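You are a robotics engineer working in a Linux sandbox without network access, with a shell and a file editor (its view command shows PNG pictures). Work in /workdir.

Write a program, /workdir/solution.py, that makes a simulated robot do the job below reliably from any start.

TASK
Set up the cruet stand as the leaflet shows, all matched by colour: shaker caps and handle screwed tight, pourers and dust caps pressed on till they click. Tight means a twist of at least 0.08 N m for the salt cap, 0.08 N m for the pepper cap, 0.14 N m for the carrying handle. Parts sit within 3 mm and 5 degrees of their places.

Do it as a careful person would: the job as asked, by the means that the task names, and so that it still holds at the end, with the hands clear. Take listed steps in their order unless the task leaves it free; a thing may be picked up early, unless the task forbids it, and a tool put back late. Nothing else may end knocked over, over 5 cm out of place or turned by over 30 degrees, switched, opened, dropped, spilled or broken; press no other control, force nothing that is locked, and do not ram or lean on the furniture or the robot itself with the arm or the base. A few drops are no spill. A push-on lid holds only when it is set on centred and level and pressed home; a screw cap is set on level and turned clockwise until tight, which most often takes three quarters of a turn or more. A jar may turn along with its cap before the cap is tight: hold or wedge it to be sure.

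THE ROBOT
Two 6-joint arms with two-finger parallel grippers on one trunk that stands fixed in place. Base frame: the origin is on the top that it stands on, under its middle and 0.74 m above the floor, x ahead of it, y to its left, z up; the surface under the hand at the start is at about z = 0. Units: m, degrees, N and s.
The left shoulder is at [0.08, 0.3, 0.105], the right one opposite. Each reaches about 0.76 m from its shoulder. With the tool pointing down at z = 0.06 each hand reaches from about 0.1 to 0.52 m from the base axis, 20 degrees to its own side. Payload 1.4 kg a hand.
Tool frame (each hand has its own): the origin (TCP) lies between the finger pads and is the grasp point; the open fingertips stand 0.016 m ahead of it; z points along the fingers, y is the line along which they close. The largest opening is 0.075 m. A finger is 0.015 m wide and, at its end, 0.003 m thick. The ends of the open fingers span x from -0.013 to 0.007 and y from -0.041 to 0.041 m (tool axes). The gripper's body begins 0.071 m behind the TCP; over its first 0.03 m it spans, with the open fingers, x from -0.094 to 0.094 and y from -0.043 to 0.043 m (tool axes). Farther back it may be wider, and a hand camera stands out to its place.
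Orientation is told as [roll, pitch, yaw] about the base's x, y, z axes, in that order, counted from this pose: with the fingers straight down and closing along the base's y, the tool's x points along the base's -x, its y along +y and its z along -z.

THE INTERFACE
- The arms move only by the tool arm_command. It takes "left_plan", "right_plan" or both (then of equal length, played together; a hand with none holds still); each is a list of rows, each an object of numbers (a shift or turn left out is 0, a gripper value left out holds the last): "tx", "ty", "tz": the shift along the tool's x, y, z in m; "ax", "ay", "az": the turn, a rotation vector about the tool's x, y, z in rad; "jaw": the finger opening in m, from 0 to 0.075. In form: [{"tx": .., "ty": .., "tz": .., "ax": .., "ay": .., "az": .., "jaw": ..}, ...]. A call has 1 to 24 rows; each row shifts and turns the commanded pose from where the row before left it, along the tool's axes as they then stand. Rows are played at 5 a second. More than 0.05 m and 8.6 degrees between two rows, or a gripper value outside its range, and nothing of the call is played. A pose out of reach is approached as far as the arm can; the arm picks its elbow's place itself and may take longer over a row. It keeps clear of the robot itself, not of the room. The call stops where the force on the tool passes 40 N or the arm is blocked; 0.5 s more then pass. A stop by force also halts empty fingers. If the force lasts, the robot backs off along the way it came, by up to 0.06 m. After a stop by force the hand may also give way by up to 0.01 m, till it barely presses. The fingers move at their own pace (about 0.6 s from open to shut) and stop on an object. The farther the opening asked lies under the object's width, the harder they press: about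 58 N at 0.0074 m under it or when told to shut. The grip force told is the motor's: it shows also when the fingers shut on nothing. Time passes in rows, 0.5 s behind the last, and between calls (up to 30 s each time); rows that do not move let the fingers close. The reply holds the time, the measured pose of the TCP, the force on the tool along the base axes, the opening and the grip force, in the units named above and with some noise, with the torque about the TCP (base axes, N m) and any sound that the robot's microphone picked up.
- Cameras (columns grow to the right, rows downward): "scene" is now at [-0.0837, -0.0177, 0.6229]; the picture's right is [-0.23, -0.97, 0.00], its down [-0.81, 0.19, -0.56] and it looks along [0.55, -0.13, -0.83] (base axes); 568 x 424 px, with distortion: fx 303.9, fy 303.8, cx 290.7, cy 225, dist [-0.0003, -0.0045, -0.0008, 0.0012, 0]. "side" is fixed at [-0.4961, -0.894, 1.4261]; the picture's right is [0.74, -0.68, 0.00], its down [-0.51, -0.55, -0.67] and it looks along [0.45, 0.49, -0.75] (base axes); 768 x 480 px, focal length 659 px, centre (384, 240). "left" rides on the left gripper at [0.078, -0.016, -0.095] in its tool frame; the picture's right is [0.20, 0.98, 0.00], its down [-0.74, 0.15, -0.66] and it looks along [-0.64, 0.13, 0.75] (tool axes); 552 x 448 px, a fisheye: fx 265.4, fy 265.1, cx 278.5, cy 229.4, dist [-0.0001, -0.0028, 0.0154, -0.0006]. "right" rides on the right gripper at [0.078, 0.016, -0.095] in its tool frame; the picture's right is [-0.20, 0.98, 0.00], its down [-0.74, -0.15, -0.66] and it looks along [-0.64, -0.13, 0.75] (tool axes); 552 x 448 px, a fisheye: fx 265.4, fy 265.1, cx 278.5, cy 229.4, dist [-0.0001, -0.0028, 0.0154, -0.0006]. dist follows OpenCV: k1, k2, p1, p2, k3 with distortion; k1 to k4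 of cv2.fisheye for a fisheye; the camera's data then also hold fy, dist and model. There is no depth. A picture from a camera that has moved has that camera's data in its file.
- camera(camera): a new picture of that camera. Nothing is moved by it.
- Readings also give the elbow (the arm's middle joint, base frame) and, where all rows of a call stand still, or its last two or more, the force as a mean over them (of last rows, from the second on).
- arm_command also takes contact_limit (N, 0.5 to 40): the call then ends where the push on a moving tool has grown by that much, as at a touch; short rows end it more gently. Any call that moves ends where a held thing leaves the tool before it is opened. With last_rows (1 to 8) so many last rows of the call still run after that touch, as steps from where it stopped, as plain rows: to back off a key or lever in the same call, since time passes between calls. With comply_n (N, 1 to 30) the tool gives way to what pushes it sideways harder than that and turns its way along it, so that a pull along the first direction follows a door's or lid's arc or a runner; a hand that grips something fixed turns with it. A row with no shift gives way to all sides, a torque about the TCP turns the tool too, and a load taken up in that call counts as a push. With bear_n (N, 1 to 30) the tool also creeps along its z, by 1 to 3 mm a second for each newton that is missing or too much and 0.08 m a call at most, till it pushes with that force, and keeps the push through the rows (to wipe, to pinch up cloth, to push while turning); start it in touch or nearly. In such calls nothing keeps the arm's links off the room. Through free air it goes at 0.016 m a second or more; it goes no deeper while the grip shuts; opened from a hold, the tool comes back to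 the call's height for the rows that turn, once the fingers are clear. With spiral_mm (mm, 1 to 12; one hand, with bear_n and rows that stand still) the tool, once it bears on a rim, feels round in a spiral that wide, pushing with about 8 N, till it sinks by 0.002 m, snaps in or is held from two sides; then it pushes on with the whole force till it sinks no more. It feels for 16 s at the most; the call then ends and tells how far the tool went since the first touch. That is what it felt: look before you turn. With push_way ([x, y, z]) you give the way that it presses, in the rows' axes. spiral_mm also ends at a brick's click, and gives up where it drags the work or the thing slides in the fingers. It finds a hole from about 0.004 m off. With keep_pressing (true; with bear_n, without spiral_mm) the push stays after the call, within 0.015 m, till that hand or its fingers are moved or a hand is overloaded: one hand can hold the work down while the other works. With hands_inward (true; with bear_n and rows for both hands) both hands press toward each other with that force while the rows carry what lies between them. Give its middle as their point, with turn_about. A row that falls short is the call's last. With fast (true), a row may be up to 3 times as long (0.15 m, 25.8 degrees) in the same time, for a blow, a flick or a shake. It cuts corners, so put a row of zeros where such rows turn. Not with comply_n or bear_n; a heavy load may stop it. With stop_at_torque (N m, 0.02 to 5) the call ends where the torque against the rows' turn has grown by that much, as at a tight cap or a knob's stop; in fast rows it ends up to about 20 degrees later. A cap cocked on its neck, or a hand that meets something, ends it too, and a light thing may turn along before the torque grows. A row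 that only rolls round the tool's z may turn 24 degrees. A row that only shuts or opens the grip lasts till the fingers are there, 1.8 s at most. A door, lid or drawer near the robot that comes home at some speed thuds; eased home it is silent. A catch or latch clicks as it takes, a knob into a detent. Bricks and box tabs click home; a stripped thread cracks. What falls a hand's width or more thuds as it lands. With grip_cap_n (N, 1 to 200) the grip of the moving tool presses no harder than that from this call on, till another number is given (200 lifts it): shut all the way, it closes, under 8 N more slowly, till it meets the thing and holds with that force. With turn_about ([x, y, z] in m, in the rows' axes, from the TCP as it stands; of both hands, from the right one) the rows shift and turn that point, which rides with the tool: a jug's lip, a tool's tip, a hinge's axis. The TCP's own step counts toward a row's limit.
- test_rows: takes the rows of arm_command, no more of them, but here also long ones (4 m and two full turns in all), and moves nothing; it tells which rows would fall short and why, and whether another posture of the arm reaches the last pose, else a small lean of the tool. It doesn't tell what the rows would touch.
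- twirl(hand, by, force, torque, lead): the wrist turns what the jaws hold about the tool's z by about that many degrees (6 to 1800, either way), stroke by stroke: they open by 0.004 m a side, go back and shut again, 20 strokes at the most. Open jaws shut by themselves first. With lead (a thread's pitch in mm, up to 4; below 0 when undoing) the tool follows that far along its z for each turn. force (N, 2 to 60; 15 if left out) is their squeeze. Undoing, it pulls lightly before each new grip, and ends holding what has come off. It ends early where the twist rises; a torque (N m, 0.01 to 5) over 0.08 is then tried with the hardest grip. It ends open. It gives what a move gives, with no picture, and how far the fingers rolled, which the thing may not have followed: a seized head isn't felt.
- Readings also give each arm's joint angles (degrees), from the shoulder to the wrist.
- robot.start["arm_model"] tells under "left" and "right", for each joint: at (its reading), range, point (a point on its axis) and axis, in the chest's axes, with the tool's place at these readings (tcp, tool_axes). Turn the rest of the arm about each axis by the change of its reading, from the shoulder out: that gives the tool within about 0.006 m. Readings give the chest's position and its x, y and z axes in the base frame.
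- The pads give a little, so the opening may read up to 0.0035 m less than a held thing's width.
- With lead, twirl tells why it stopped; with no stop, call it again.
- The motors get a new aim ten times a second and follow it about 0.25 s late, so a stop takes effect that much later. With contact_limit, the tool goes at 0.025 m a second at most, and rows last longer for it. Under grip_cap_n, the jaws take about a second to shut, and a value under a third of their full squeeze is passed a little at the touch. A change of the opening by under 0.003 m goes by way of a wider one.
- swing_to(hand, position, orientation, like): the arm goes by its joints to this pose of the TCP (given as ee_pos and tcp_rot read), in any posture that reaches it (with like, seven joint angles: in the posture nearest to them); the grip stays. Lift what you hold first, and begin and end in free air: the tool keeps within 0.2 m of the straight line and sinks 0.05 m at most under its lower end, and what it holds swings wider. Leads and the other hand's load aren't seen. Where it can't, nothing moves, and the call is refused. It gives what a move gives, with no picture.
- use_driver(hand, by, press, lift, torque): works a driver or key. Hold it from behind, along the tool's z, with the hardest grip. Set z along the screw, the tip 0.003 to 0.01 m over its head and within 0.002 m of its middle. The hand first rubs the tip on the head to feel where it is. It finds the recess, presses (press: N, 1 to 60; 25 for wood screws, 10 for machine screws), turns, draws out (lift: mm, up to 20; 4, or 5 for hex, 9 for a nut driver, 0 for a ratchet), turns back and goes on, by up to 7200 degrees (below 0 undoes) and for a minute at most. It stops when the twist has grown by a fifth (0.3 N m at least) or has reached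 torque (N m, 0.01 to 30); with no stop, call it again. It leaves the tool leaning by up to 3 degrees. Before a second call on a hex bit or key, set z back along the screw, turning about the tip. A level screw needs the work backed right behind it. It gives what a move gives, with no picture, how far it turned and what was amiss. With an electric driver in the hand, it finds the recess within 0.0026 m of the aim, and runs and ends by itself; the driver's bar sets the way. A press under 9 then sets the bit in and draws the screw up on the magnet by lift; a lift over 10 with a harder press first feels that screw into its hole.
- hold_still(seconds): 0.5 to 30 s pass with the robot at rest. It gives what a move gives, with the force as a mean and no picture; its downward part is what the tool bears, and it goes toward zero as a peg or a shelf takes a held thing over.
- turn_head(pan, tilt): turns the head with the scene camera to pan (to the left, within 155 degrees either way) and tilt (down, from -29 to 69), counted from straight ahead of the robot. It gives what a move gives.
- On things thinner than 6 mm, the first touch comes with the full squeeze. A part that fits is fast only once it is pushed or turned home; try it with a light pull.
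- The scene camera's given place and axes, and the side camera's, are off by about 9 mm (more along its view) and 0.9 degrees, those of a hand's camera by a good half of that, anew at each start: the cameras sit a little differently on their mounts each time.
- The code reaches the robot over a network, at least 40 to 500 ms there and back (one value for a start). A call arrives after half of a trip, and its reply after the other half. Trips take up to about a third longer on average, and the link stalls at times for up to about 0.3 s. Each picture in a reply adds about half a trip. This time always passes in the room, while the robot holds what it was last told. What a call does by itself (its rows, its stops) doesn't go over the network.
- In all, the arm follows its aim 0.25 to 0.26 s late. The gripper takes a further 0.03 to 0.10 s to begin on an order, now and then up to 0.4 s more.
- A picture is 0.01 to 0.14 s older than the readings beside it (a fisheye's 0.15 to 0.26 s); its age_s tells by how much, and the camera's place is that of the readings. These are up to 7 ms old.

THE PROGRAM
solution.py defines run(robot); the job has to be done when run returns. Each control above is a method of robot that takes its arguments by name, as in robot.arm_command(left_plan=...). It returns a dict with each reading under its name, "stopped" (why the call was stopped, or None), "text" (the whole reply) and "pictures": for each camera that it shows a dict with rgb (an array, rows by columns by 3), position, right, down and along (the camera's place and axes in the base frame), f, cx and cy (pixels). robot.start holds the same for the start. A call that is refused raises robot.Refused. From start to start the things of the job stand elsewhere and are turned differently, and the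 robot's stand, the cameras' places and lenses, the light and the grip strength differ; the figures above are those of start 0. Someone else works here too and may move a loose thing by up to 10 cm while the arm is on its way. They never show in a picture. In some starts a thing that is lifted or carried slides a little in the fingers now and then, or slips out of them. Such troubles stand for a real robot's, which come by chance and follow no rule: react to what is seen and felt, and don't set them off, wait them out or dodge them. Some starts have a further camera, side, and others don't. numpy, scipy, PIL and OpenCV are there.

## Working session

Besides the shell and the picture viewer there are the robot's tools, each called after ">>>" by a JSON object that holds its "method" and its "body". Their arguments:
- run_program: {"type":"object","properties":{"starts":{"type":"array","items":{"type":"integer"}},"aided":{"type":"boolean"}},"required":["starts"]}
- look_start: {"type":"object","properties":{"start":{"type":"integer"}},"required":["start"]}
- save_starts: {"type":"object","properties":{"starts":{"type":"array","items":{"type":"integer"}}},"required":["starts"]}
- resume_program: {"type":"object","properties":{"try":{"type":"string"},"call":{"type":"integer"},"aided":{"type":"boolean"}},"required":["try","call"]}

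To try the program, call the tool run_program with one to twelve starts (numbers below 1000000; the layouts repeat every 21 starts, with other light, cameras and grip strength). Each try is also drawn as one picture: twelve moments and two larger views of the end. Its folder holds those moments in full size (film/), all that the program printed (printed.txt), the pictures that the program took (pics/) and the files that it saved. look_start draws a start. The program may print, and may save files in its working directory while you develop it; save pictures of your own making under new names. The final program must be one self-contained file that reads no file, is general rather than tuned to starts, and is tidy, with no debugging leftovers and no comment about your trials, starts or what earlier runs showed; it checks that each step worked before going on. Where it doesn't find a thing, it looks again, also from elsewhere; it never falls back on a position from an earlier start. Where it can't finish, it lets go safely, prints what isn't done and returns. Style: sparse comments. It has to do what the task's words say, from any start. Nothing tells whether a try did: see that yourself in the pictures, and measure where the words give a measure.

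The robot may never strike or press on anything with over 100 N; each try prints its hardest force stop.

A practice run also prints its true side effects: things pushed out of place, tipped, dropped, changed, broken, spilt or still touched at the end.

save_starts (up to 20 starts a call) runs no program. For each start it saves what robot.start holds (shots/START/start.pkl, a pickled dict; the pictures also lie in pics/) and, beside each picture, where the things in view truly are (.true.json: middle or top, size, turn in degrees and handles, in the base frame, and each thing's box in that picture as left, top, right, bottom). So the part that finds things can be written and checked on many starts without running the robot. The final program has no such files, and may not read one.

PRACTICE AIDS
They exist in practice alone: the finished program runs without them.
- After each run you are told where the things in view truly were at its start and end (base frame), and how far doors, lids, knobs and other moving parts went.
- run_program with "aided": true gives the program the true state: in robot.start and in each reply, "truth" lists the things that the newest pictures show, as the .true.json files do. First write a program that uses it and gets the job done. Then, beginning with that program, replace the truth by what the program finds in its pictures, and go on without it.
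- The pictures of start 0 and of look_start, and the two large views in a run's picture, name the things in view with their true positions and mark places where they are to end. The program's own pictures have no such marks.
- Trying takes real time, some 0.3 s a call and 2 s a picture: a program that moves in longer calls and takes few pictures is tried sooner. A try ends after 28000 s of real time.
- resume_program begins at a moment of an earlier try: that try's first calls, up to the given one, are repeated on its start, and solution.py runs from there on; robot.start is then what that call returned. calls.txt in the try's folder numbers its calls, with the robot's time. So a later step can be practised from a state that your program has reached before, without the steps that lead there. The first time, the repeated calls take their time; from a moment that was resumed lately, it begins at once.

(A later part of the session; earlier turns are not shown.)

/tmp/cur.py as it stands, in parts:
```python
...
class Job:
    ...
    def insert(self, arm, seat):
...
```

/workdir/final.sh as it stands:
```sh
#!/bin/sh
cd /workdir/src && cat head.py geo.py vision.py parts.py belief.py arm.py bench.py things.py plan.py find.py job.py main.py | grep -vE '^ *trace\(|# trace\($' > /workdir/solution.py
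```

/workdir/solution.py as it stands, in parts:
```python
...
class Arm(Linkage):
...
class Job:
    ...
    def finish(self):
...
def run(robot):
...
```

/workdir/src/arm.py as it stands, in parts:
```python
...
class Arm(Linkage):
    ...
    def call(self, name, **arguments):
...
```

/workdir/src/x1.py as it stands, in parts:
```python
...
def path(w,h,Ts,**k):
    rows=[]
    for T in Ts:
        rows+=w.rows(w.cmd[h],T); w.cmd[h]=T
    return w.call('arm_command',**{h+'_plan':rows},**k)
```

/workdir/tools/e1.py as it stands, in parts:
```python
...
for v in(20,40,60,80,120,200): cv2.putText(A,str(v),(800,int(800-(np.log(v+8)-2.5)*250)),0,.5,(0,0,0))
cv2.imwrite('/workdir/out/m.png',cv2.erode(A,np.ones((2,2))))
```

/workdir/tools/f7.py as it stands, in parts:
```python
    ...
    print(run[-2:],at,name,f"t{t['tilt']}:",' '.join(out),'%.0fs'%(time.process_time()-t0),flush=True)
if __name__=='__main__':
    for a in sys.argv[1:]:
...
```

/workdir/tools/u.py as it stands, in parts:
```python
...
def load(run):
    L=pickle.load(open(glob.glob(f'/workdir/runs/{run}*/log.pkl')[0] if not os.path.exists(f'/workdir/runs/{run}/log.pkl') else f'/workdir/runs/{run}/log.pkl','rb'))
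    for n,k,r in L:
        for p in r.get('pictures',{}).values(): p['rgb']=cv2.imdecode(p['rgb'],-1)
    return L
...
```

```bash
cd /workdir/runs; for r in 021_start105 021_start115 021_start123; do echo == $r; grep -E "== |turn |stroke done|DONE" $r/trace.txt | grep -B5 -E "stroke done True" | grep -E "turn |stroke done True" | cut -c1-110 | tail -22; done
```

```text
== 021_start105
[267 551s] turn 90 lag 0.6 M 0.1 w 34.3 | est [-0.3  0.2  1.9] t0.1 y-128.5 true [-1. -1.  1.] t1 y105
[268 554s] turn 120 lag 1.5 M 0.3 w 34.3 | est [-0.3  0.2  1.9] t0.1 y-128.5 true [-1.  0.  1.] t1 y77
[269 556s] turn 150 lag 2.3 M 0.6 w 34.3 | est [-0.3  0.2  1.9] t0.1 y-128.5 true [0. 0. 1.] t0 y73
[286 588s] turn 30 lag 3.4 M 0.7 w 33.9 | est [-0.3  0.2  0.6] t0.4 y84.4 true [ 0.  0. -0.] t0 y73
[290 593s] stroke done True | est [0.1 0.1 0.2] t0.2 y54.1 true [ 0.  0. -0.] t0 y73
[411 848s] turn 30 lag 0.5 M 0.1 w 34.1 | est [-0.1 -0.1  1.1] t0.2 y-92.9 true [0. 0. 1.] t0 y-136
[412 851s] turn 60 lag 0.6 M 0.0 w 34.1 | est [-0.1 -0.1  1.1] t0.2 y-92.9 true [-1.  1.  1.] t1 y-166
[413 854s] turn 90 lag 1.6 M 0.2 w 34.1 | est [-0.1 -0.1  1.1] t0.2 y-92.9 true [0. 1. 1.] t1 y166
[414 855s] turn 95 lag 3.6 M 0.6 w 34.1 | est [-0.1 -0.1  1.1] t0.2 y-92.9 true [0. 0. 1.] t1 y165
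[419 861s] stroke done True | est [-0.   0.1  0.2] t0.1 y172.7 true [ 0.  0. -0.] t0 y164
[1051 2377s] turn 16 lag 1.9 M 0.4 w 7.3 | est [-0.4  0.1  0.6] t0.2 y126.3 true [0. 0. 0.] t0 y-157
[1052 2379s] turn 18 lag 1.7 M 0.4 w 7.3 | est [-0.4  0.1  0.6] t0.2 y126.3 true [ 0. -1.  0.] t0 y-159
[1053 2381s] turn 20 lag 2.2 M 0.5 w 7.3 | est [-0.4  0.1  0.6] t0.2 y126.3 true [0. 0. 0.] t0 y-160
[1054 2383s] turn 22 lag 3.3 M 1.1 w 7.5 | est [-0.4  0.1  0.6] t0.2 y126.3 true [0. 0. 0.] t0 y-160
[1055 2384s] turn 24 lag 4.2 M 1.3 w 7.5 | est [-0.4  0.1  0.6] t0.2 y126.3 true [0. 0. 0.] t0 y-160
[1061 2392s] stroke done True by 23.9 followed 17.5 total 1434.4 | est [ 0.3  0.4 -0.3] t0.2 y108.7 true [0. 0
== 021_start115
[242 518s] turn 170 lag 0.4 M 0.1 w 34.2 | est [-0.2  0.2  2.5] t0.2 y-8.2 true [0. 0. 1.] t1 y123
[254 542s] turn 30 lag 0.8 M 0.2 w 34.5 | est [-0.1  0.1  1.1] t0.2 y-177.5 true [1. 0. 1.] t0 y95
[255 545s] turn 60 lag 3.0 M 0.5 w 34.1 | est [-0.1  0.1  1.1] t0.2 y-177.5 true [0. 1. 1.] t0 y76
[256 547s] turn 65 lag 3.2 M 0.5 w 34.1 | est [-0.1  0.1  1.1] t0.2 y-177.5 true [ 0.  1. -0.] t0 y76
[261 553s] stroke done True | est [0.  0.2 1.1] t0.0 y119.2 true [ 0.  0. -0.] t0 y76
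[391 830s] turn 150 lag 0.7 M 0.1 w 34.3 | est [-0.2 -0.3  2. ] t0.1 y-35.0 true [0. 0. 1.] t0 y-178
[392 832s] turn 170 lag 1.1 M 0.2 w 34.3 | est [-0.2 -0.3  2. ] t0.1 y-35.0 true [-1.  0.  1.] t1 y163
[407 862s] turn 30 lag 2.1 M 0.4 w 33.9 | est [-0.2 -0.1  1. ] t0.3 y155.9 true [0. 1. 1.] t0 y143
[408 864s] turn 35 lag 3.9 M 0.7 w 33.9 | est [-0.2 -0.1  1. ] t0.3 y155.9 true [ 0.  0. -0.] t0 y143
[412 869s] stroke done True | est [-0.1  0.1 -0.1] t0.1 y120.8 true [ 0.  0. -0.] t0 y144
[1017 2359s] turn 16 lag 1.8 M 0.9 w 8.1 | est [0.2 0.  1. ] t0.1 y-75.7 true [0. 0. 0.] t0 y-176
[1018 2362s] turn 18 lag 2.1 M 0.9 w 9.1 | est [0.2 0.  1. ] t0.1 y-75.7 true [0. 0. 0.] t0 y-176
[1019 2364s] turn 20 lag 2.3 M 0.8 w 10.3 | est [0.2 0.  1. ] t0.1 y-75.7 true [0. 0. 0.] t0 y-176
[1020 2366s] turn 22 lag 2.7 M 0.9 w 11.4 | est [0.2 0.  1. ] t0.1 y-75.7 true [0. 0. 0.] t0 y-176
[1021 2368s] turn 24 lag 2.6 M 0.9 w 12.7 | est [0.2 0.  1. ] t0.1 y-75.7 true [0. 0. 0.] t0 y-176
[1027 2376s] stroke done True by 23.9 followed 25.9 total 1415.5 | est [0.3 0.2 1.5] t0.1 y-101.7 true [0. 0. 
== 021_start123
[230 413s] turn 150 lag 0.4 M 0.1 w 34.1 | est [-0.   0.2  1.7] t0.2 y-118.8 true [0. 1. 1.] t1 y162
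[231 416s] turn 180 lag 1.5 M 0.3 w 34.1 | est [-0.   0.2  1.7] t0.2 y-118.8 true [ 0.  1. -0.] t2 y133
[244 438s] turn 30 lag 1.5 M 0.3 w 34.1 | est [-0.1  0.1  0.4] t0.2 y59.8 true [0. 0. 1.] t0 y133
[245 440s] turn 60 lag 3.9 M 0.6 w 34.1 | est [-0.1  0.1  0.4] t0.2 y59.8 true [ 0.  0. -0.] t0 y133
[249 445s] stroke done True | est [0.  0.1 0.8] t0.1 y-0.4 true [ 0.  0. -0.] t0 y132
[396 705s] turn 170 lag 0.6 M 0.1 w 34.1 | est [-0.  -0.1  2.8] t0.1 y-20.4 true [-1.  0.  1.] t1 y99
[409 727s] turn 30 lag 0.9 M 0.1 w 34.1 | est [-0.2 -0.1  1.2] t0.2 y170.1 true [0. 1. 1.] t0 y71
[410 729s] turn 60 lag 2.5 M 0.4 w 34.1 | est [-0.2 -0.1  1.2] t0.2 y170.1 true [ 0.  1. -0.] t0 y52
[411 730s] turn 65 lag 2.1 M 0.4 w 34.1 | est [-0.2 -0.1  1.2] t0.2 y170.1 true [ 0.  0. -0.] t0 y52
[415 735s] stroke done True | est [0.3 0.  0.6] t0.2 y105.7 true [ 0.  0. -0.] t0 y52
[1086 2187s] turn 2 lag 0.9 M 0.2 w 7.3 | est [-0.5  0.4  0.4] t0.3 y87.4 true [0. 0. 0.] t0 y-3
[1087 2188s] turn 4 lag 1.6 M 0.3 w 7.3 | est [-0.5  0.4  0.4] t0.3 y87.4 true [0. 0. 0.] t0 y-3
[1088 2190s] turn 6 lag 2.3 M 0.5 w 7.5 | est [-0.5  0.4  0.4] t0.3 y87.4 true [0. 0. 0.] t0 y-3
[1089 2192s] turn 8 lag 3.4 M 1.2 w 7.7 | est [-0.5  0.4  0.4] t0.3 y87.4 true [0. 0. 0.] t0 y-3
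[1094 2196s] stroke done True by 9.4 followed 10.6 total 1406.8 | est [ 0.2 -0.1  0.6] t0.2 y78.2 true [0. 0. 
```

```bash
cd /workdir/tools; ./e <<'E'
sub('things',"self.stuck, self.turned, self.clicks = False, 0.0, 0","self.stuck, self.turned, self.twist, self.clicks = False, 0.0, 0.0, 0")
sub('job',"            turned, held = goal, (held + 1 + (lag > 3.3)) * (lag > limit)\n","            turned, held = goal, (held + 1 + (lag > 3.3)) * (lag > limit)\n            seat.twist = np.radians(lag) * arm.STIFFNESS[5]\n")
sub('job',"""        print('Not done: ' + ', '.join(undone) if undone else 'The cruet stand is set up.')
""","""        twists = ', '.join(f'{seat.thing.name} {seat.twist:.2f} N m' for seat in self.seats if seat.pitch)
        print('Not done: ' + ', '.join(undone) if undone else f'The cruet stand is set up. Twists felt: {twists}.')
""")
E
cd /workdir; ./final.sh; python3 tools/lint.py; diff old/final_023.py solution.py; python3 - <<'E'
import pickle,importlib.util
spec=importlib.util.spec_from_file_location('s','/workdir/solution.py'); S=importlib.util.module_from_spec(spec); spec.loader.exec_module(S)
class R:
    start=pickle.load(open('/workdir/shots/0/start.pkl','rb'))
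j=S.Job(R()); j.empty_hands=j.clear_hands=lambda:None; j.finish()
for s in j.seats: s.done=True; s.twist=S.np.radians(2.5)*S.Arm.STIFFNESS[5]
j.finish()
E
rm -rf __pycache__; cp solution.py old/final_024.py; rm -rf old/src_024; cp -r src old/src_024
```

```text
once: []
globals once: []
attrs never read: set()
undefined: set()
1371c1371
<         self.stuck, self.turned, self.clicks = False, 0.0, 0
---
>         self.stuck, self.turned, self.twist, self.clicks = False, 0.0, 0.0, 0
1941c1941,1942
<         print('Not done: ' + ', '.join(undone) if undone else 'The cruet stand is set up.')
---
>         twists = ', '.join(f'{seat.thing.name} {seat.twist:.2f} N m' for seat in self.seats if seat.pitch)
>         print('Not done: ' + ', '.join(undone) if undone else f'The cruet stand is set up. Twists felt: {twists}.')
2162a2164
>             seat.twist = np.radians(lag) * arm.STIFFNESS[5]
Not done: salt shaker, pepper shaker, salt cap, pepper cap, oil cruet, vinegar cruet, oil pourer, vinegar pourer, oil dust cap, vinegar dust cap, carrying handle
The cruet stand is set up. Twists felt: salt cap 0.44 N m, pepper cap 0.44 N m, carrying handle 0.44 N m.
```

>>> {"method": "run_program", "body": {"starts": [233,234,235,237,238,241,242,244,246,248]}}

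```text
start 233: the program ran to its end; ended at 2022 s after 994 calls; force stops 0; side effects: none; picture: runs/024_start233/film.png
truly, at the start (base frame, m): oil cruet middle [0.419, 0.158, 0.071], turned -109.0 degrees; vinegar cruet middle [0.392, -0.205, 0.071], turned -124.0 degrees; salt shaker middle [0.305, 0.187, 0.047], turned -86.0 degrees; pepper shaker middle [0.302, -0.204, 0.047], turned 169.0 degrees; oil pourer middle [0.407, 0.303, 0.039], turned 52.0 degrees; oil dust cap middle [0.242, 0.257, 0.023], turned 115.0 degrees; vinegar pourer middle [0.344, -0.27, 0.039], turned -25.0 degrees; vinegar dust cap middle [0.266, -0.359, 0.023], turned 33.0 degrees; salt cap middle [0.177, 0.091, 0.02], turned -176.0 degrees; pepper cap middle [0.124, -0.174, 0.008], turned 162.0 degrees; carrying handle middle [0.183, -0.59, 0.006], turned -180.0 degrees; cruet base middle [0.357, -0.038, 0.032], turned -90.0 degrees; cruet board middle [0.317, -0.038, 0.019], turned -90.0 degrees; red striped towel middle [0.305, 0.582, 0.019], its own corners [[0.279, 0.669, 0.013], [0.214, 0.549, 0.001], [0.292, 0.473, 0.002], [0.478, 0.622, 0.002]], 31% lying open; cruet leaflet middle [0.607, -0.038, 0.133], turned -90.0 degrees
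truly, at the end (base frame, m): oil cruet middle [0.394, 0.021, 0.081], turned -91.0 degrees; vinegar cruet middle [0.393, -0.094, 0.081], turned 180.0 degrees; salt shaker middle [0.318, 0.022, 0.057], turned 176.0 degrees; pepper shaker middle [0.318, -0.094, 0.057], turned 177.0 degrees; oil pourer middle [0.394, 0.021, 0.153], turned 11.0 degrees; oil dust cap middle [0.394, 0.021, 0.177], turned 41.0 degrees; vinegar pourer middle [0.393, -0.094, 0.153], turned -6.0 degrees; vinegar dust cap middle [0.393, -0.094, 0.177], turned 101.0 degrees; salt cap middle [0.318, 0.022, 0.087], turned -23.0 degrees; pepper cap middle [0.318, -0.094, 0.087], turned -39.0 degrees; carrying handle middle [0.358, -0.036, 0.141], turned -86.0 degrees; red striped towel middle [0.305, 0.582, 0.019], its own corners [[0.279, 0.669, 0.013], [0.214, 0.549, 0.001], [0.292, 0.473, 0.002], [0.478, 0.622, 0.002]], 31% lying open; green napkin middle [0.049, 0.633, 0.02], its own corners [[0.071, 0.618, 0.001], [0.033, 0.513, 0.001], [0.096, 0.593, 0.011], [0.032, 0.777, 0.001]], 18% lying open
The cruet stand is set up. Twists felt: salt cap 0.52 N m, pepper cap 0.33 N m, carrying handle 0.59 N m.

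start 234: the program ran to its end; ended at 1853 s after 987 calls; force stops 0; side effects: none; picture: runs/024_start234/film.png
truly, at the start (base frame, m): oil cruet middle [0.481, 0.122, 0.071], turned -76.0 degrees; vinegar cruet middle [0.419, -0.238, 0.071], turned -116.0 degrees; salt shaker middle [0.353, 0.141, 0.047], turned -26.0 degrees; pepper shaker middle [0.35, -0.27, 0.047], turned -177.0 degrees; oil pourer middle [0.417, 0.248, 0.039], turned -175.0 degrees; oil dust cap middle [0.332, 0.23, 0.023], turned 15.0 degrees; vinegar pourer middle [0.427, -0.373, 0.041], turned -90.0 degrees; vinegar dust cap middle [0.29, -0.359, 0.023], turned -111.0 degrees; salt cap middle [0.272, 0.05, 0.02], turned -170.0 degrees; pepper cap middle [0.171, -0.212, 0.008], turned 12.0 degrees; carrying handle middle [0.205, -0.44, 0.113], turned -153.0 degrees; cruet base middle [0.407, -0.088, 0.032], turned -90.0 degrees; cruet board middle [0.367, -0.088, 0.019], turned -90.0 degrees; red striped towel middle [0.355, 0.532, 0.019], its own corners [[0.329, 0.619, 0.013], [0.264, 0.499, 0.001], [0.342, 0.423, 0.002], [0.528, 0.572, 0.002]], 31% lying open; cruet leaflet middle [0.659, -0.172, 0.133], turned -90.0 degrees; green napkin middle [0.099, 0.583, 0.02], its own corners [[0.121, 0.568, 0.001], [0.083, 0.463, 0.001], [0.146, 0.543, 0.011], [0.082, 0.727, 0.001]], 18% lying open
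truly, at the end (base frame, m): oil cruet middle [0.443, -0.029, 0.081], turned -90.0 degrees; vinegar cruet middle [0.442, -0.145, 0.081], turned -91.0 degrees; salt shaker middle [0.367, -0.029, 0.057], turned -94.0 degrees; pepper shaker middle [0.367, -0.145, 0.057], turned 176.0 degrees; oil pourer middle [0.443, -0.029, 0.153], turned 145.0 degrees; oil dust cap middle [0.443, -0.029, 0.177], turned -11.0 degrees; vinegar pourer middle [0.442, -0.145, 0.153], turned -42.0 degrees; vinegar dust cap middle [0.442, -0.145, 0.177], turned -57.0 degrees; salt cap middle [0.367, -0.029, 0.087], turned -50.0 degrees; pepper cap middle [0.367, -0.145, 0.087], turned -173.0 degrees; carrying handle middle [0.407, -0.087, 0.141], turned -49.0 degrees; red striped towel middle [0.355, 0.532, 0.019], its own corners [[0.329, 0.619, 0.013], [0.264, 0.499, 0.001], [0.342, 0.423, 0.002], [0.528, 0.572, 0.002]], 31% lying open; green napkin middle [0.099, 0.583, 0.02], its own corners [[0.121, 0.568, 0.001], [0.083, 0.463, 0.001], [0.146, 0.543, 0.011], [0.082, 0.727, 0.001]], 18% lying open; cruet base middle [0.407, -0.087, 0.032], turned -90.0 degrees; cruet board middle [0.367, -0.088, 0.019], turned -90.0 degrees
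The cruet stand is set up. Twists felt: salt cap 0.45 N m, pepper cap 0.47 N m, carrying handle 0.64 N m.

start 235: the program ran to its end; ended at 2084 s after 1084 calls; force stops 0; side effects: none; picture: runs/024_start235/film.png
truly, at the start (base frame, m): oil cruet middle [0.402, 0.105, 0.071], turned -67.0 degrees; vinegar cruet middle [0.399, -0.196, 0.071], turned 78.0 degrees; salt shaker middle [0.273, 0.096, 0.047], turned 6.0 degrees; pepper shaker middle [0.311, -0.296, 0.047], turned 106.0 degrees; oil pourer middle [0.339, 0.18, 0.039], turned 132.0 degrees; oil dust cap middle [0.257, 0.232, 0.023], turned -90.0 degrees; vinegar pourer middle [0.427, -0.379, 0.039], turned -170.0 degrees; vinegar dust cap middle [0.257, -0.402, 0.023], turned 173.0 degrees; salt cap middle [0.174, 0.133, 0.02], turned 77.0 degrees; pepper cap middle [0.145, -0.212, 0.017], turned 118.0 degrees; carrying handle middle [0.239, -0.485, 0.101], turned -162.0 degrees; cruet base middle [0.357, -0.038, 0.032], turned -90.0 degrees; cruet leaflet middle [0.601, -0.09, 0.133], turned -88.0 degrees; cruet board middle [0.317, -0.038, 0.019], turned -90.0 degrees; red striped towel middle [0.305, 0.582, 0.019], its own corners [[0.279, 0.669, 0.013], [0.214, 0.549, 0.001], [0.292, 0.473, 0.002], [0.478, 0.622, 0.002]], 31% lying open
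truly, at the end (base frame, m): oil cruet middle [0.394, 0.021, 0.081], turned -2.0 degrees; vinegar cruet middle [0.392, -0.096, 0.081], turned 90.0 degrees; salt shaker middle [0.318, 0.021, 0.057], turned -4.0 degrees; pepper shaker middle [0.317, -0.095, 0.057], turned 86.0 degrees; oil pourer middle [0.394, 0.021, 0.153], turned 111.0 degrees; oil dust cap middle [0.394, 0.021, 0.177], turned -135.0 degrees; vinegar pourer middle [0.392, -0.096, 0.153], turned -122.0 degrees; vinegar dust cap middle [0.392, -0.096, 0.177], turned -71.0 degrees; salt cap middle [0.318, 0.021, 0.087], turned -137.0 degrees; pepper cap middle [0.317, -0.095, 0.087], turned 79.0 degrees; carrying handle middle [0.357, -0.037, 0.141], turned -110.0 degrees; red striped towel middle [0.305, 0.582, 0.019], its own corners [[0.279, 0.669, 0.013], [0.214, 0.549, 0.001], [0.292, 0.473, 0.002], [0.478, 0.622, 0.002]], 31% lying open; green napkin middle [0.049, 0.633, 0.02], its own corners [[0.071, 0.618, 0.001], [0.033, 0.513, 0.001], [0.096, 0.593, 0.011], [0.032, 0.777, 0.001]], 18% lying open; cruet base middle [0.357, -0.037, 0.032], turned -90.0 degrees; cruet board middle [0.317, -0.038, 0.019], turned -90.0 degrees
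The cruet stand is set up. Twists felt: salt cap 0.67 N m, pepper cap 0.42 N m, carrying handle 0.60 N m.

start 237: the program ran to its end; ended at 1838 s after 1020 calls; force stops 0; side effects: none; picture: runs/024_start237/film.png
truly, at the start (base frame, m): oil cruet middle [0.482, 0.129, 0.071], turned 162.0 degrees; vinegar cruet middle [0.415, -0.247, 0.071], turned 26.0 degrees; salt shaker middle [0.328, 0.081, 0.047], turned 139.0 degrees; pepper shaker middle [0.347, -0.278, 0.047], turned -90.0 degrees; oil pourer middle [0.447, 0.266, 0.039], turned -22.0 degrees; oil dust cap middle [0.279, 0.187, 0.023], turned 8.0 degrees; vinegar pourer middle [0.477, -0.317, 0.039], turned 10.0 degrees; vinegar dust cap middle [0.308, -0.324, 0.023], turned -96.0 degrees; salt cap middle [0.218, 0.126, 0.02], turned 58.0 degrees; pepper cap middle [0.222, -0.213, 0.02], turned -60.0 degrees; carrying handle middle [0.077, -0.432, 0.007], turned 94.0 degrees; cruet board middle [0.367, -0.088, 0.019], turned -90.0 degrees; cruet base middle [0.407, -0.088, 0.032], turned -90.0 degrees; red striped towel middle [0.355, 0.532, 0.019], its own corners [[0.329, 0.619, 0.013], [0.264, 0.499, 0.001], [0.342, 0.423, 0.002], [0.528, 0.572, 0.002]], 31% lying open; cruet leaflet middle [0.66, -0.103, 0.133], turned -91.0 degrees; green napkin middle [0.099, 0.583, 0.02], its own corners [[0.121, 0.568, 0.001], [0.083, 0.463, 0.001], [0.146, 0.543, 0.011], [0.082, 0.727, 0.001]], 18% lying open
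truly, at the end (base frame, m): oil cruet middle [0.444, -0.029, 0.081], turned 180.0 degrees; vinegar cruet middle [0.443, -0.145, 0.081], turned 0.0 degrees; salt shaker middle [0.368, -0.029, 0.057], turned 86.0 degrees; pepper shaker middle [0.368, -0.145, 0.057], turned -94.0 degrees; oil pourer middle [0.444, -0.029, 0.153], turned -53.0 degrees; oil dust cap middle [0.444, -0.029, 0.177], turned -22.0 degrees; vinegar pourer middle [0.443, -0.145, 0.153], turned 42.0 degrees; vinegar dust cap middle [0.443, -0.145, 0.177], turned -60.0 degrees; salt cap middle [0.368, -0.029, 0.087], turned -125.0 degrees; pepper cap middle [0.368, -0.145, 0.087], turned 114.0 degrees; carrying handle middle [0.408, -0.087, 0.141], turned -71.0 degrees; red striped towel middle [0.355, 0.532, 0.019], its own corners [[0.329, 0.619, 0.013], [0.264, 0.499, 0.001], [0.342, 0.423, 0.002], [0.528, 0.572, 0.002]], 31% lying open; green napkin middle [0.099, 0.583, 0.02], its own corners [[0.121, 0.568, 0.001], [0.083, 0.463, 0.001], [0.146, 0.543, 0.011], [0.082, 0.727, 0.001]], 18% lying open; cruet board middle [0.367, -0.088, 0.019], turned -90.0 degrees; cruet base middle [0.408, -0.087, 0.032], turned -90.0 degrees
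salt shaker: the salt shaker is not seen where it should be
The cruet stand is set up. Twists felt: salt cap 0.48 N m, pepper cap 0.32 N m, carrying handle 0.60 N m.

start 238: the program ran to its end; ended at 1810 s after 1045 calls; force stops 0; side effects: none; picture: runs/024_start238/film.png
truly, at the start (base frame, m): oil cruet middle [0.473, 0.238, 0.071], turned 166.0 degrees; vinegar cruet middle [0.475, -0.135, 0.071], turned 149.0 degrees; salt shaker middle [0.364, 0.151, 0.047], turned 31.0 degrees; pepper shaker middle [0.387, -0.162, 0.047], turned -99.0 degrees; oil pourer middle [0.467, 0.308, 0.039], turned -104.0 degrees; oil dust cap middle [0.33, 0.346, 0.023], turned -171.0 degrees; vinegar pourer middle [0.492, -0.322, 0.039], turned 139.0 degrees; vinegar dust cap middle [0.316, -0.199, 0.023], turned 60.0 degrees; salt cap middle [0.265, 0.231, 0.02], turned -152.0 degrees; pepper cap middle [0.279, -0.125, 0.02], turned 158.0 degrees; carrying handle middle [0.231, -0.378, 0.113], turned -31.0 degrees; cruet base middle [0.407, 0.012, 0.032], turned -90.0 degrees; cruet board middle [0.367, 0.012, 0.019], turned -90.0 degrees; red striped towel middle [0.355, 0.632, 0.019], its own corners [[0.329, 0.719, 0.013], [0.264, 0.599, 0.001], [0.342, 0.523, 0.002], [0.528, 0.672, 0.002]], 31% lying open; cruet leaflet middle [0.657, 0.012, 0.133], turned -89.0 degrees
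truly, at the end (base frame, m): oil cruet middle [0.444, 0.071, 0.081], turned 178.0 degrees; vinegar cruet middle [0.443, -0.046, 0.081], turned 91.0 degrees; salt shaker middle [0.368, 0.071, 0.057], turned 86.0 degrees; pepper shaker middle [0.367, -0.045, 0.057], turned -94.0 degrees; oil pourer middle [0.444, 0.071, 0.153], turned -141.0 degrees; oil dust cap middle [0.444, 0.071, 0.177], turned 145.0 degrees; vinegar pourer middle [0.443, -0.046, 0.153], turned 177.0 degrees; vinegar dust cap middle [0.443, -0.046, 0.177], turned 69.0 degrees; salt cap middle [0.368, 0.071, 0.087], turned 30.0 degrees; pepper cap middle [0.367, -0.045, 0.087], turned -51.0 degrees; carrying handle middle [0.407, 0.013, 0.141], turned 44.0 degrees; red striped towel middle [0.355, 0.632, 0.019], its own corners [[0.329, 0.719, 0.013], [0.264, 0.599, 0.001], [0.342, 0.523, 0.002], [0.528, 0.672, 0.002]], 31% lying open; green napkin middle [0.099, 0.683, 0.02], its own corners [[0.121, 0.668, 0.001], [0.083, 0.563, 0.001], [0.146, 0.643, 0.011], [0.082, 0.827, 0.001]], 18% lying open
The cruet stand is set up. Twists felt: salt cap 0.48 N m, pepper cap 0.46 N m, carrying handle 0.66 N m.

start 241: the program ran to its end; ended at 2085 s after 1147 calls; force stops 0; side effects: none; picture: runs/024_start241/film.png
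truly, at the start (base frame, m): oil cruet middle [0.422, 0.181, 0.071], turned 149.0 degrees; vinegar cruet middle [0.491, -0.225, 0.071], turned 149.0 degrees; salt shaker middle [0.347, 0.202, 0.047], turned -90.0 degrees; pepper shaker middle [0.348, -0.205, 0.047], turned -65.0 degrees; oil pourer middle [0.487, 0.269, 0.039], turned 118.0 degrees; oil dust cap middle [0.307, 0.282, 0.023], turned -90.0 degrees; vinegar pourer middle [0.413, -0.331, 0.039], turned -68.0 degrees; vinegar dust cap middle [0.307, -0.258, 0.023], turned -90.0 degrees; salt cap middle [0.285, 0.239, 0.02], turned -163.0 degrees; pepper cap middle [0.266, -0.079, 0.02], turned -92.0 degrees; carrying handle middle [0.244, -0.377, 0.113], turned 44.0 degrees; cruet base middle [0.407, 0.012, 0.032], turned -90.0 degrees; cruet board middle [0.367, 0.012, 0.019], turned -90.0 degrees; red striped towel middle [0.355, 0.632, 0.019], its own corners [[0.329, 0.719, 0.013], [0.264, 0.599, 0.001], [0.342, 0.523, 0.002], [0.528, 0.672, 0.002]], 31% lying open; cruet leaflet middle [0.653, 0.002, 0.133], turned -92.0 degrees
truly, at the end (base frame, m): oil cruet middle [0.444, 0.07, 0.081], turned 180.0 degrees; vinegar cruet middle [0.444, -0.047, 0.081], turned -180.0 degrees; salt shaker middle [0.369, 0.07, 0.057], turned -94.0 degrees; pepper shaker middle [0.368, -0.046, 0.057], turned -94.0 degrees; oil pourer middle [0.444, 0.07, 0.153], turned 93.0 degrees; oil dust cap middle [0.444, 0.07, 0.177], turned -123.0 degrees; vinegar pourer middle [0.444, -0.047, 0.153], turned -30.0 degrees; vinegar dust cap middle [0.444, -0.047, 0.177], turned -62.0 degrees; salt cap middle [0.369, 0.07, 0.087], turned -22.0 degrees; pepper cap middle [0.368, -0.046, 0.087], turned 73.0 degrees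; carrying handle middle [0.408, 0.012, 0.141], turned 88.0 degrees; red striped towel middle [0.355, 0.632, 0.019], its own corners [[0.329, 0.719, 0.013], [0.264, 0.599, 0.001], [0.342, 0.523, 0.002], [0.528, 0.672, 0.002]], 31% lying open; green napkin middle [0.099, 0.683, 0.02], its own corners [[0.121, 0.668, 0.001], [0.083, 0.563, 0.001], [0.146, 0.643, 0.011], [0.082, 0.827, 0.001]], 18% lying open
pepper shaker: the pepper shaker is not seen where it should be
pepper shaker: the pepper shaker or its seat has not been found
The cruet stand is set up. Twists felt: salt cap 0.47 N m, pepper cap 0.37 N m, carrying handle 0.51 N m.

start 242: the program ran to its end; ended at 1953 s after 1098 calls; force stops 0; side effects: none; picture: runs/024_start242/film.png
truly, at the start (base frame, m): oil cruet middle [0.44, 0.173, 0.071], turned -142.0 degrees; vinegar cruet middle [0.414, -0.163, 0.071], turned 128.0 degrees; salt shaker middle [0.334, 0.167, 0.047], turned -180.0 degrees; pepper shaker middle [0.354, -0.236, 0.047], turned 0.0 degrees; oil pourer middle [0.484, 0.292, 0.039], turned -49.0 degrees; oil dust cap middle [0.301, 0.3, 0.023], turned -94.0 degrees; vinegar pourer middle [0.464, -0.325, 0.039], turned 22.0 degrees; vinegar dust cap middle [0.307, -0.258, 0.023], turned -90.0 degrees; salt cap middle [0.277, 0.209, 0.02], turned 39.0 degrees; pepper cap middle [0.172, -0.192, 0.008], turned -15.0 degrees; carrying handle middle [0.097, -0.443, 0.007], turned -85.0 degrees; cruet base middle [0.407, 0.012, 0.032], turned -90.0 degrees; cruet board middle [0.367, 0.012, 0.019], turned -90.0 degrees; red striped towel middle [0.355, 0.632, 0.019], its own corners [[0.329, 0.719, 0.013], [0.264, 0.599, 0.001], [0.342, 0.523, 0.002],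 [0.528, 0.672, 0.002]], 31% lying open; cruet leaflet middle [0.657, 0.012, 0.133], turned -90.0 degrees
truly, at the end (base frame, m): oil cruet middle [0.443, 0.07, 0.081], turned -91.0 degrees; vinegar cruet middle [0.443, -0.046, 0.081], turned 91.0 degrees; salt shaker middle [0.368, 0.071, 0.057], turned 176.0 degrees; pepper shaker middle [0.367, -0.045, 0.057], turned 86.0 degrees; oil pourer middle [0.443, 0.07, 0.153], turned -73.0 degrees; oil dust cap middle [0.443, 0.07, 0.177], turned -144.0 degrees; vinegar pourer middle [0.443, -0.046, 0.153], turned 58.0 degrees; vinegar dust cap middle [0.443, -0.046, 0.177], turned -66.0 degrees; salt cap middle [0.368, 0.071, 0.087], turned -136.0 degrees; pepper cap middle [0.367, -0.045, 0.087], turned 167.0 degrees; carrying handle middle [0.407, 0.012, 0.141], turned 119.0 degrees; red striped towel middle [0.355, 0.632, 0.019], its own corners [[0.329, 0.719, 0.013], [0.264, 0.599, 0.001], [0.342, 0.523, 0.002], [0.528, 0.672, 0.002]], 31% lying open
carrying handle: the carrying handle cannot be grasped where it lies
The cruet stand is set up. Twists felt: salt cap 0.40 N m, pepper cap 0.59 N m, carrying handle 0.71 N m.

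start 244: the program ran to its end; ended at 2269 s after 1188 calls; force stops 0; side effects: none; picture: runs/024_start244/film.png
truly, at the start (base frame, m): oil cruet middle [0.447, 0.202, 0.071], turned -90.0 degrees; vinegar cruet middle [0.406, -0.159, 0.071], turned -14.0 degrees; salt shaker middle [0.361, 0.152, 0.047], turned 109.0 degrees; pepper shaker middle [0.347, -0.178, 0.047], turned -90.0 degrees; oil pourer middle [0.478, 0.288, 0.039], turned -134.0 degrees; oil dust cap middle [0.273, 0.226, 0.023], turned 105.0 degrees; vinegar pourer middle [0.464, -0.238, 0.039], turned -49.0 degrees; vinegar dust cap middle [0.307, -0.258, 0.023], turned -90.0 degrees; salt cap middle [0.146, 0.145, 0.008], turned -156.0 degrees; pepper cap middle [0.189, -0.124, 0.015], turned -133.0 degrees; carrying handle middle [0.291, -0.393, 0.113], turned 109.0 degrees; cruet base middle [0.407, 0.012, 0.032], turned -90.0 degrees; cruet board middle [0.367, 0.012, 0.019], turned -90.0 degrees; red striped towel middle [0.355, 0.632, 0.019], its own corners [[0.329, 0.719, 0.013], [0.264, 0.599, 0.001], [0.342, 0.523, 0.002], [0.528, 0.672, 0.002]], 31% lying open; cruet leaflet middle [0.653, 0.005, 0.133], turned -92.0 degrees
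truly, at the end (base frame, m): oil cruet middle [0.443, 0.07, 0.081], turned -91.0 degrees; vinegar cruet middle [0.442, -0.046, 0.081], turned 0.0 degrees; salt shaker middle [0.367, 0.071, 0.057], turned 176.0 degrees; pepper shaker middle [0.367, -0.045, 0.057], turned -94.0 degrees; oil pourer middle [0.443, 0.07, 0.153], turned -166.0 degrees; oil dust cap middle [0.443, 0.07, 0.177], turned 69.0 degrees; vinegar pourer middle [0.442, -0.046, 0.153], turned -20.0 degrees; vinegar dust cap middle [0.442, -0.046, 0.177], turned -43.0 degrees; salt cap middle [0.367, 0.071, 0.087], turned 68.0 degrees; pepper cap middle [0.367, -0.045, 0.087], turned -12.0 degrees; carrying handle middle [0.407, 0.013, 0.141], turned -152.0 degrees; red striped towel middle [0.355, 0.632, 0.019], its own corners [[0.329, 0.719, 0.013], [0.264, 0.599, 0.001], [0.342, 0.523, 0.002], [0.528, 0.672, 0.002]], 31% lying open; green napkin middle [0.099, 0.683, 0.02], its own corners [[0.121, 0.668, 0.001], [0.083, 0.563, 0.001], [0.146, 0.643, 0.011], [0.082, 0.827, 0.001]], 18% lying open
The cruet stand is set up. Twists felt: salt cap 0.64 N m, pepper cap 0.39 N m, carrying handle 0.79 N m.

start 246: the program ran to its end; ended at 2100 s after 1153 calls; force stops 0; side effects: none; picture: runs/024_start246/film.png
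truly, at the start (base frame, m): oil cruet middle [0.479, 0.057, 0.071], turned -50.0 degrees; vinegar cruet middle [0.412, -0.259, 0.071], turned 111.0 degrees; salt shaker middle [0.36, 0.114, 0.047], turned 131.0 degrees; pepper shaker middle [0.373, -0.346, 0.047], turned 139.0 degrees; oil pourer middle [0.486, 0.19, 0.039], turned 172.0 degrees; oil dust cap middle [0.331, 0.223, 0.023], turned 15.0 degrees; vinegar pourer middle [0.407, -0.447, 0.039], turned -121.0 degrees; vinegar dust cap middle [0.317, -0.383, 0.023], turned -69.0 degrees; salt cap middle [0.279, 0.125, 0.02], turned -112.0 degrees; pepper cap middle [0.273, -0.316, 0.02], turned 167.0 degrees; carrying handle middle [0.22, -0.515, 0.113], turned -129.0 degrees; cruet board middle [0.367, -0.088, 0.019], turned -90.0 degrees; cruet base middle [0.407, -0.088, 0.032], turned -90.0 degrees; red striped towel middle [0.355, 0.532, 0.019], its own corners [[0.329, 0.619, 0.013], [0.264, 0.499, 0.001], [0.342, 0.423, 0.002], [0.528, 0.572, 0.002]], 31% lying open; cruet leaflet middle [0.647, -0.096, 0.133], turned -90.0 degrees; green napkin middle [0.099, 0.583, 0.02], its own corners [[0.121, 0.568, 0.001], [0.083, 0.463, 0.001], [0.146, 0.543, 0.011], [0.082, 0.727, 0.001]], 18% lying open
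truly, at the end (base frame, m): oil cruet middle [0.444, -0.03, 0.081], turned 0.0 degrees; vinegar cruet middle [0.443, -0.145, 0.081], turned 90.0 degrees; salt shaker middle [0.368, -0.029, 0.057], turned 89.0 degrees; pepper shaker middle [0.367, -0.145, 0.057], turned 177.0 degrees; oil pourer middle [0.444, -0.03, 0.153], turned 147.0 degrees; oil dust cap middle [0.444, -0.03, 0.177], turned 29.0 degrees; vinegar pourer middle [0.443, -0.145, 0.153], turned -79.0 degrees; vinegar dust cap middle [0.443, -0.145, 0.177], turned -26.0 degrees; salt cap middle [0.368, -0.029, 0.087], turned 93.0 degrees; pepper cap middle [0.367, -0.145, 0.087], turned -3.0 degrees; carrying handle middle [0.407, -0.087, 0.141], turned -82.0 degrees; red striped towel middle [0.355, 0.532, 0.019], its own corners [[0.329, 0.619, 0.013], [0.264, 0.499, 0.001], [0.342, 0.423, 0.002], [0.528, 0.572, 0.002]], 31% lying open; green napkin middle [0.099, 0.583, 0.02], its own corners [[0.121, 0.568, 0.001], [0.083, 0.463, 0.001], [0.146, 0.543, 0.011], [0.082, 0.727, 0.001]], 18% lying open; cruet base middle [0.407, -0.087, 0.032], turned -90.0 degrees; cruet board middle [0.367, -0.088, 0.019], turned -90.0 degrees
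oil dust cap: the oil dust cap is not seen where it should be
The cruet stand is set up. Twists felt: salt cap 0.70 N m, pepper cap 0.56 N m, carrying handle 0.58 N m.

start 248: the program ran to its end; ended at 1967 s after 1091 calls; force stops 0; side effects: none; picture: runs/024_start248/film.png
truly, at the start (base frame, m): oil cruet middle [0.418, 0.256, 0.071], turned 99.0 degrees; vinegar cruet middle [0.457, -0.102, 0.071], turned 163.0 degrees; salt shaker middle [0.386, 0.325, 0.047], turned -62.0 degrees; pepper shaker middle [0.379, -0.047, 0.047], turned -76.0 degrees; oil pourer middle [0.488, 0.38, 0.039], turned 132.0 degrees; oil dust cap middle [0.325, 0.349, 0.023], turned 135.0 degrees; vinegar pourer middle [0.427, -0.173, 0.041], turned -90.0 degrees; vinegar dust cap middle [0.31, -0.188, 0.023], turned 136.0 degrees; salt cap middle [0.277, 0.307, 0.02], turned -59.0 degrees; pepper cap middle [0.173, -0.098, 0.008], turned 159.0 degrees; carrying handle middle [0.162, -0.211, 0.101], turned 174.0 degrees; cruet board middle [0.367, 0.112, 0.019], turned -90.0 degrees; cruet base middle [0.407, 0.112, 0.032], turned -90.0 degrees; cruet leaflet middle [0.661, 0.112, 0.133], turned -89.0 degrees; red striped towel middle [0.355, 0.732, 0.019], its own corners [[0.329, 0.819, 0.013], [0.264, 0.699, 0.001], [0.342, 0.623, 0.002], [0.528, 0.772, 0.002]], 31% lying open
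truly, at the end (base frame, m): oil cruet middle [0.443, 0.17, 0.081], turned 89.0 degrees; vinegar cruet middle [0.443, 0.054, 0.081], turned 179.0 degrees; salt shaker middle [0.367, 0.171, 0.057], turned 177.0 degrees; pepper shaker middle [0.367, 0.055, 0.057], turned -4.0 degrees; oil pourer middle [0.443, 0.17, 0.153], turned 93.0 degrees; oil dust cap middle [0.443, 0.17, 0.177], turned 103.0 degrees; vinegar pourer middle [0.443, 0.054, 0.153], turned -26.0 degrees; vinegar dust cap middle [0.443, 0.054, 0.177], turned 160.0 degrees; salt cap middle [0.367, 0.171, 0.087], turned 120.0 degrees; pepper cap middle [0.367, 0.055, 0.087], turned 125.0 degrees; carrying handle middle [0.407, 0.112, 0.141], turned -141.0 degrees; cruet base middle [0.407, 0.112, 0.032], turned -90.0 degrees; cruet board middle [0.367, 0.112, 0.019], turned -90.0 degrees
pepper shaker: the pepper shaker is not seen where it should be
pepper cap: the pepper cap is not seen where it should be
The cruet stand is set up. Twists felt: salt cap 0.32 N m, pepper cap 0.32 N m, carrying handle 0.56 N m.
```

```bash
cd /workdir; for n in 233 234 235 237 238 241 242 244 246 248; do echo $n $(grep turn_head runs/024_start$n/calls.txt | awk '{printf "%s(%ds) ",$1,$2}'); done; ls runs/024_start237/pics | head -12; ls runs/024_start237/pics | wc -l; ls runs/024_start237/film; python3 - <<'E'
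import cv2,numpy as np
ims=[]
for n in (233,234,235,237,238,241,242,244,246,248):
    import glob
    f=sorted(glob.glob(f'/workdir/runs/024_start{n}/film/*'))
    im=cv2.imread(f[11] if len(f)>11 else f[-1]); ims.append((n,im)); print(n,len(f),f[-1].split('/')[-1],im.shape)
E
```

```text
233 9(14s) 28(75s) 992(2018s) 994(2021s)
234 9(13s) 29(70s) 985(1850s) 987(1853s)
235 9(13s) 28(67s) 1082(2081s) 1084(2083s)
237 9(12s) 11(18s) 27(62s) 40(84s) 45(95s) 1018(1835s) 1020(1838s)
238 9(12s) 23(49s) 1043(1807s) 1045(1809s)
241 9(13s) 22(47s) 83(146s) 94(173s) 97(180s) 105(202s) 1145(2081s) 1147(2084s)
242 9(12s) 25(57s) 725(1224s) 735(1250s) 1096(1950s) 1098(1953s)
244 9(13s) 25(64s) 1186(2265s) 1188(2268s)
246 9(12s) 20(44s) 673(1182s) 678(1191s) 1150(2097s) 1152(2099s)
248 9(12s) 33(74s) 89(169s) 93(177s) 301(538s) 305(547s) 1089(1964s) 1091(1967s)
000_left.json
000_left.png
000_right.json
000_right.png
000_scene.json
000_scene.png
000_side.json
000_side.png
001_left.json
001_left.png
002_right.json
002_right.png
670
00_0s.png
01_85s.png
02_253s.png
03_520s.png
04_754s.png
05_981s.png
06_1241s.png
07_1348s.png
08_1471s.png
09_1592s.png
10_1749s.png
11_1838s.png
233 12 11_2022s.png (400, 640, 3)
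234 12 11_1853s.png (400, 640, 3)
235 12 11_2084s.png (400, 640, 3)
237 12 11_1838s.png (400, 640, 3)
238 12 11_1810s.png (400, 640, 3)
241 12 11_2085s.png (400, 640, 3)
242 12 11_1953s.png (400, 640, 3)
244 12 11_2269s.png (400, 640, 3)
246 12 11_2100s.png (400, 640, 3)
248 12 11_1967s.png (400, 640, 3)
```

```bash
cd /workdir; cat > tools/pv.py <<'E'
"""pv.py RUN cols call[:half:cx:cy]...: the program's pictures taken at or just before these calls"""
import sys,glob,cv2,numpy as np,os
def pics(run):
    calls=[l.split() for l in open(f'/workdir/runs/{run}/calls.txt')]
    cams=[int(c[0]) for c in calls if c[3]=='camera']
    files=sorted([f for f in glob.glob(f'/workdir/runs/{run}/pics/*.png') if not os.path.basename(f).startswith('000')],key=lambda f:int(os.path.basename(f).split('_')[0]))
    return calls,cams,files
if __name__=='__main__':
    ims=[]
    for a in sys.argv[2:]:
        if a.startswith('r'): run=a[1:]; calls,cams,files=pics(run); assert len(cams)==len(files),(len(cams),len(files)); continue
        c,*crop=map(int,a.split(':')); k=max(i for i,x in enumerate(cams) if x<=c); im=cv2.imread(files[k])
        if 'scene' not in files[k]: im=im[::-1,::-1]
        if crop: h,x,y=crop; im=im[max(y-h*3//4,0):y+h*3//4,max(x-h,0):x+h]
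        im=cv2.resize((255*(im/255.)**.75).astype(np.uint8),(420,320),interpolation=cv2.INTER_AREA if not crop else cv2.INTER_CUBIC)
        cv2.putText(im,f"{run[-3:]} #{cams[k]} {calls[cams[k]-1][1]}s {os.path.basename(files[k])[4:-4]}",(4,16),0,.5,(0,255,255),1); ims.append(im)
    n=int(sys.argv[1])
    while len(ims)%n: ims.append(ims[0]*0)
    cv2.imwrite('/workdir/out/m.png',np.vstack([np.hstack(ims[i:i+n]) for i in range(0,len(ims),n)]))
E
python3 - <<'E'
import sys; sys.path.insert(0,'/workdir/tools')
from pv import *
import json
ims=[]
for n in (233,234,235,237,238,241,242,244,246,248):
    calls,cams,files=pics(f'024_start{n}')
    f=[f for f in files if 'scene' in f][-1]; im=cv2.imread(f); d=json.load(open(f[:-3]+'json'))
    P=np.array([{233:.357,235:.357}.get(n,.407),{233:-.038,235:-.038,234:-.088,237:-.088,246:-.088,248:.112}.get(n,.012),.09])-d['position']
    u=int(d['cx']+d['f']*(P@d['right'])/(P@d['along'])); v=int(d['cy']+d['f']*(P@d['down'])/(P@d['along']))
    im=cv2.resize((255*(im[max(v-60,0):v+60,u-55:u+55]/255.)**.75).astype(np.uint8),(275,300),interpolation=cv2.INTER_CUBIC)
    cv2.putText(im,str(n),(4,18),0,.6,(0,255,255),2); ims.append(im)
cv2.imwrite('/workdir/out/ends.png',np.vstack([np.hstack(ims[:5]),np.hstack(ims[5:])]))
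E
for a in "237 26 46" "241 60 106" "242 715 737" "246 655 679" "248 66 94" "248 280 306"; do set -- $a; echo "$1: $(sed -n "$2,$3p" runs/024_start$1/calls.txt | awk '{printf "%s%s ",$1,($4=="camera"?"C":$4=="turn_head"?"H":$4=="swing_to"?"s":"")}')"; done
```

```text
237: 26C 27H 28 29 30C 31C 32 33 34C 35 36 37 38 39 40H 41C 42 43 44C 45H 46 
241: 60C 61 62 63C 64C 65 66 67 68C 69C 70s 71 72 73C 74C 75 76 77C 78 79 80 81 82 83H 84C 85 86s 87 88C 89 90 91C 92 93C 94H 95 96 97H 98C 99 100C 101 102C 103 104C 105H 106 
242: 715C 716 717 718 719C 720C 721 722 723 724 725H 726C 727 728 729 730C 731 732 733 734C 735H 736 737C 
246: 655 656 657s 658 659C 660C 661 662 663C 664C 665 666 667C 668 669 670 671 672 673H 674C 675 676 677C 678H 679 
248: 66 67C 68C 69 70 71 72C 73C 74 75 76 77 78C 79C 80 81 82C 83 84 85s 86 87 88 89H 90C 91 92C 93H 94 
248: 280 281 282C 283 284 285C 286C 287 288 289C 290 291C 292 293C 294 295 296s 297 298 299 300 301H 302C 303 304C 305H 306 
```

View /workdir/out/ends.png

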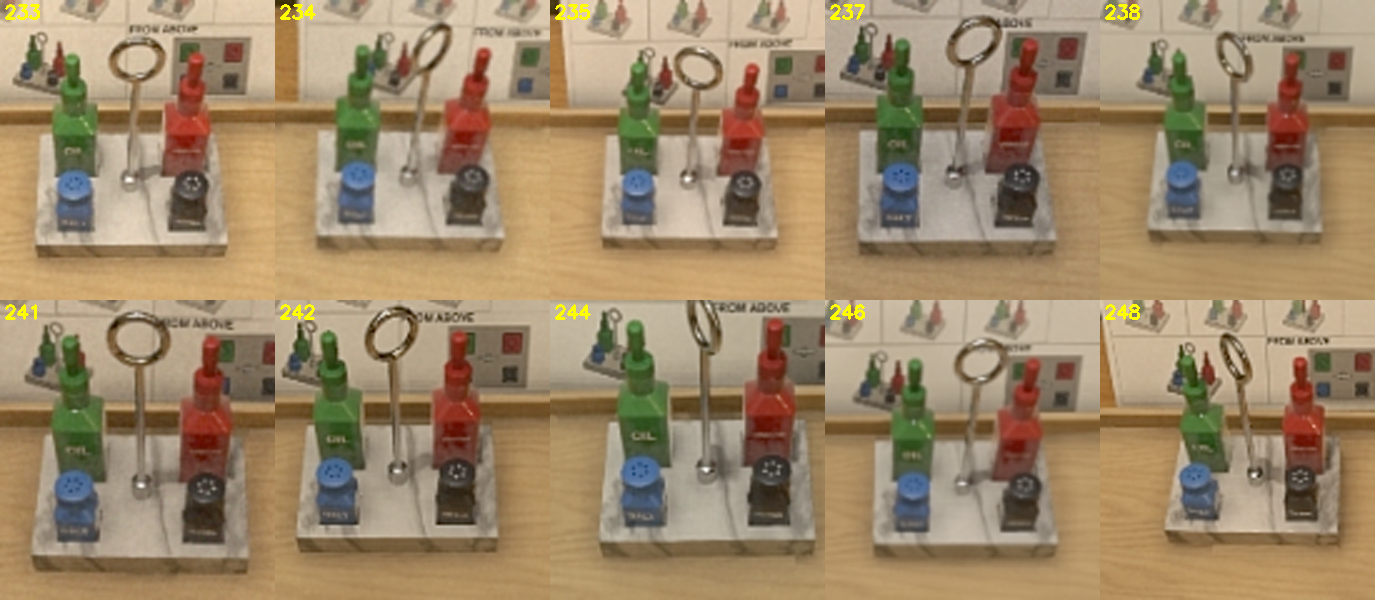

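```bash
cd /workdir; python3 tools/pv.py 3 r024_start237 30 34 44 r024_start241 73 77 84 r024_start246 663 667 677
```

```text
(no output)
```

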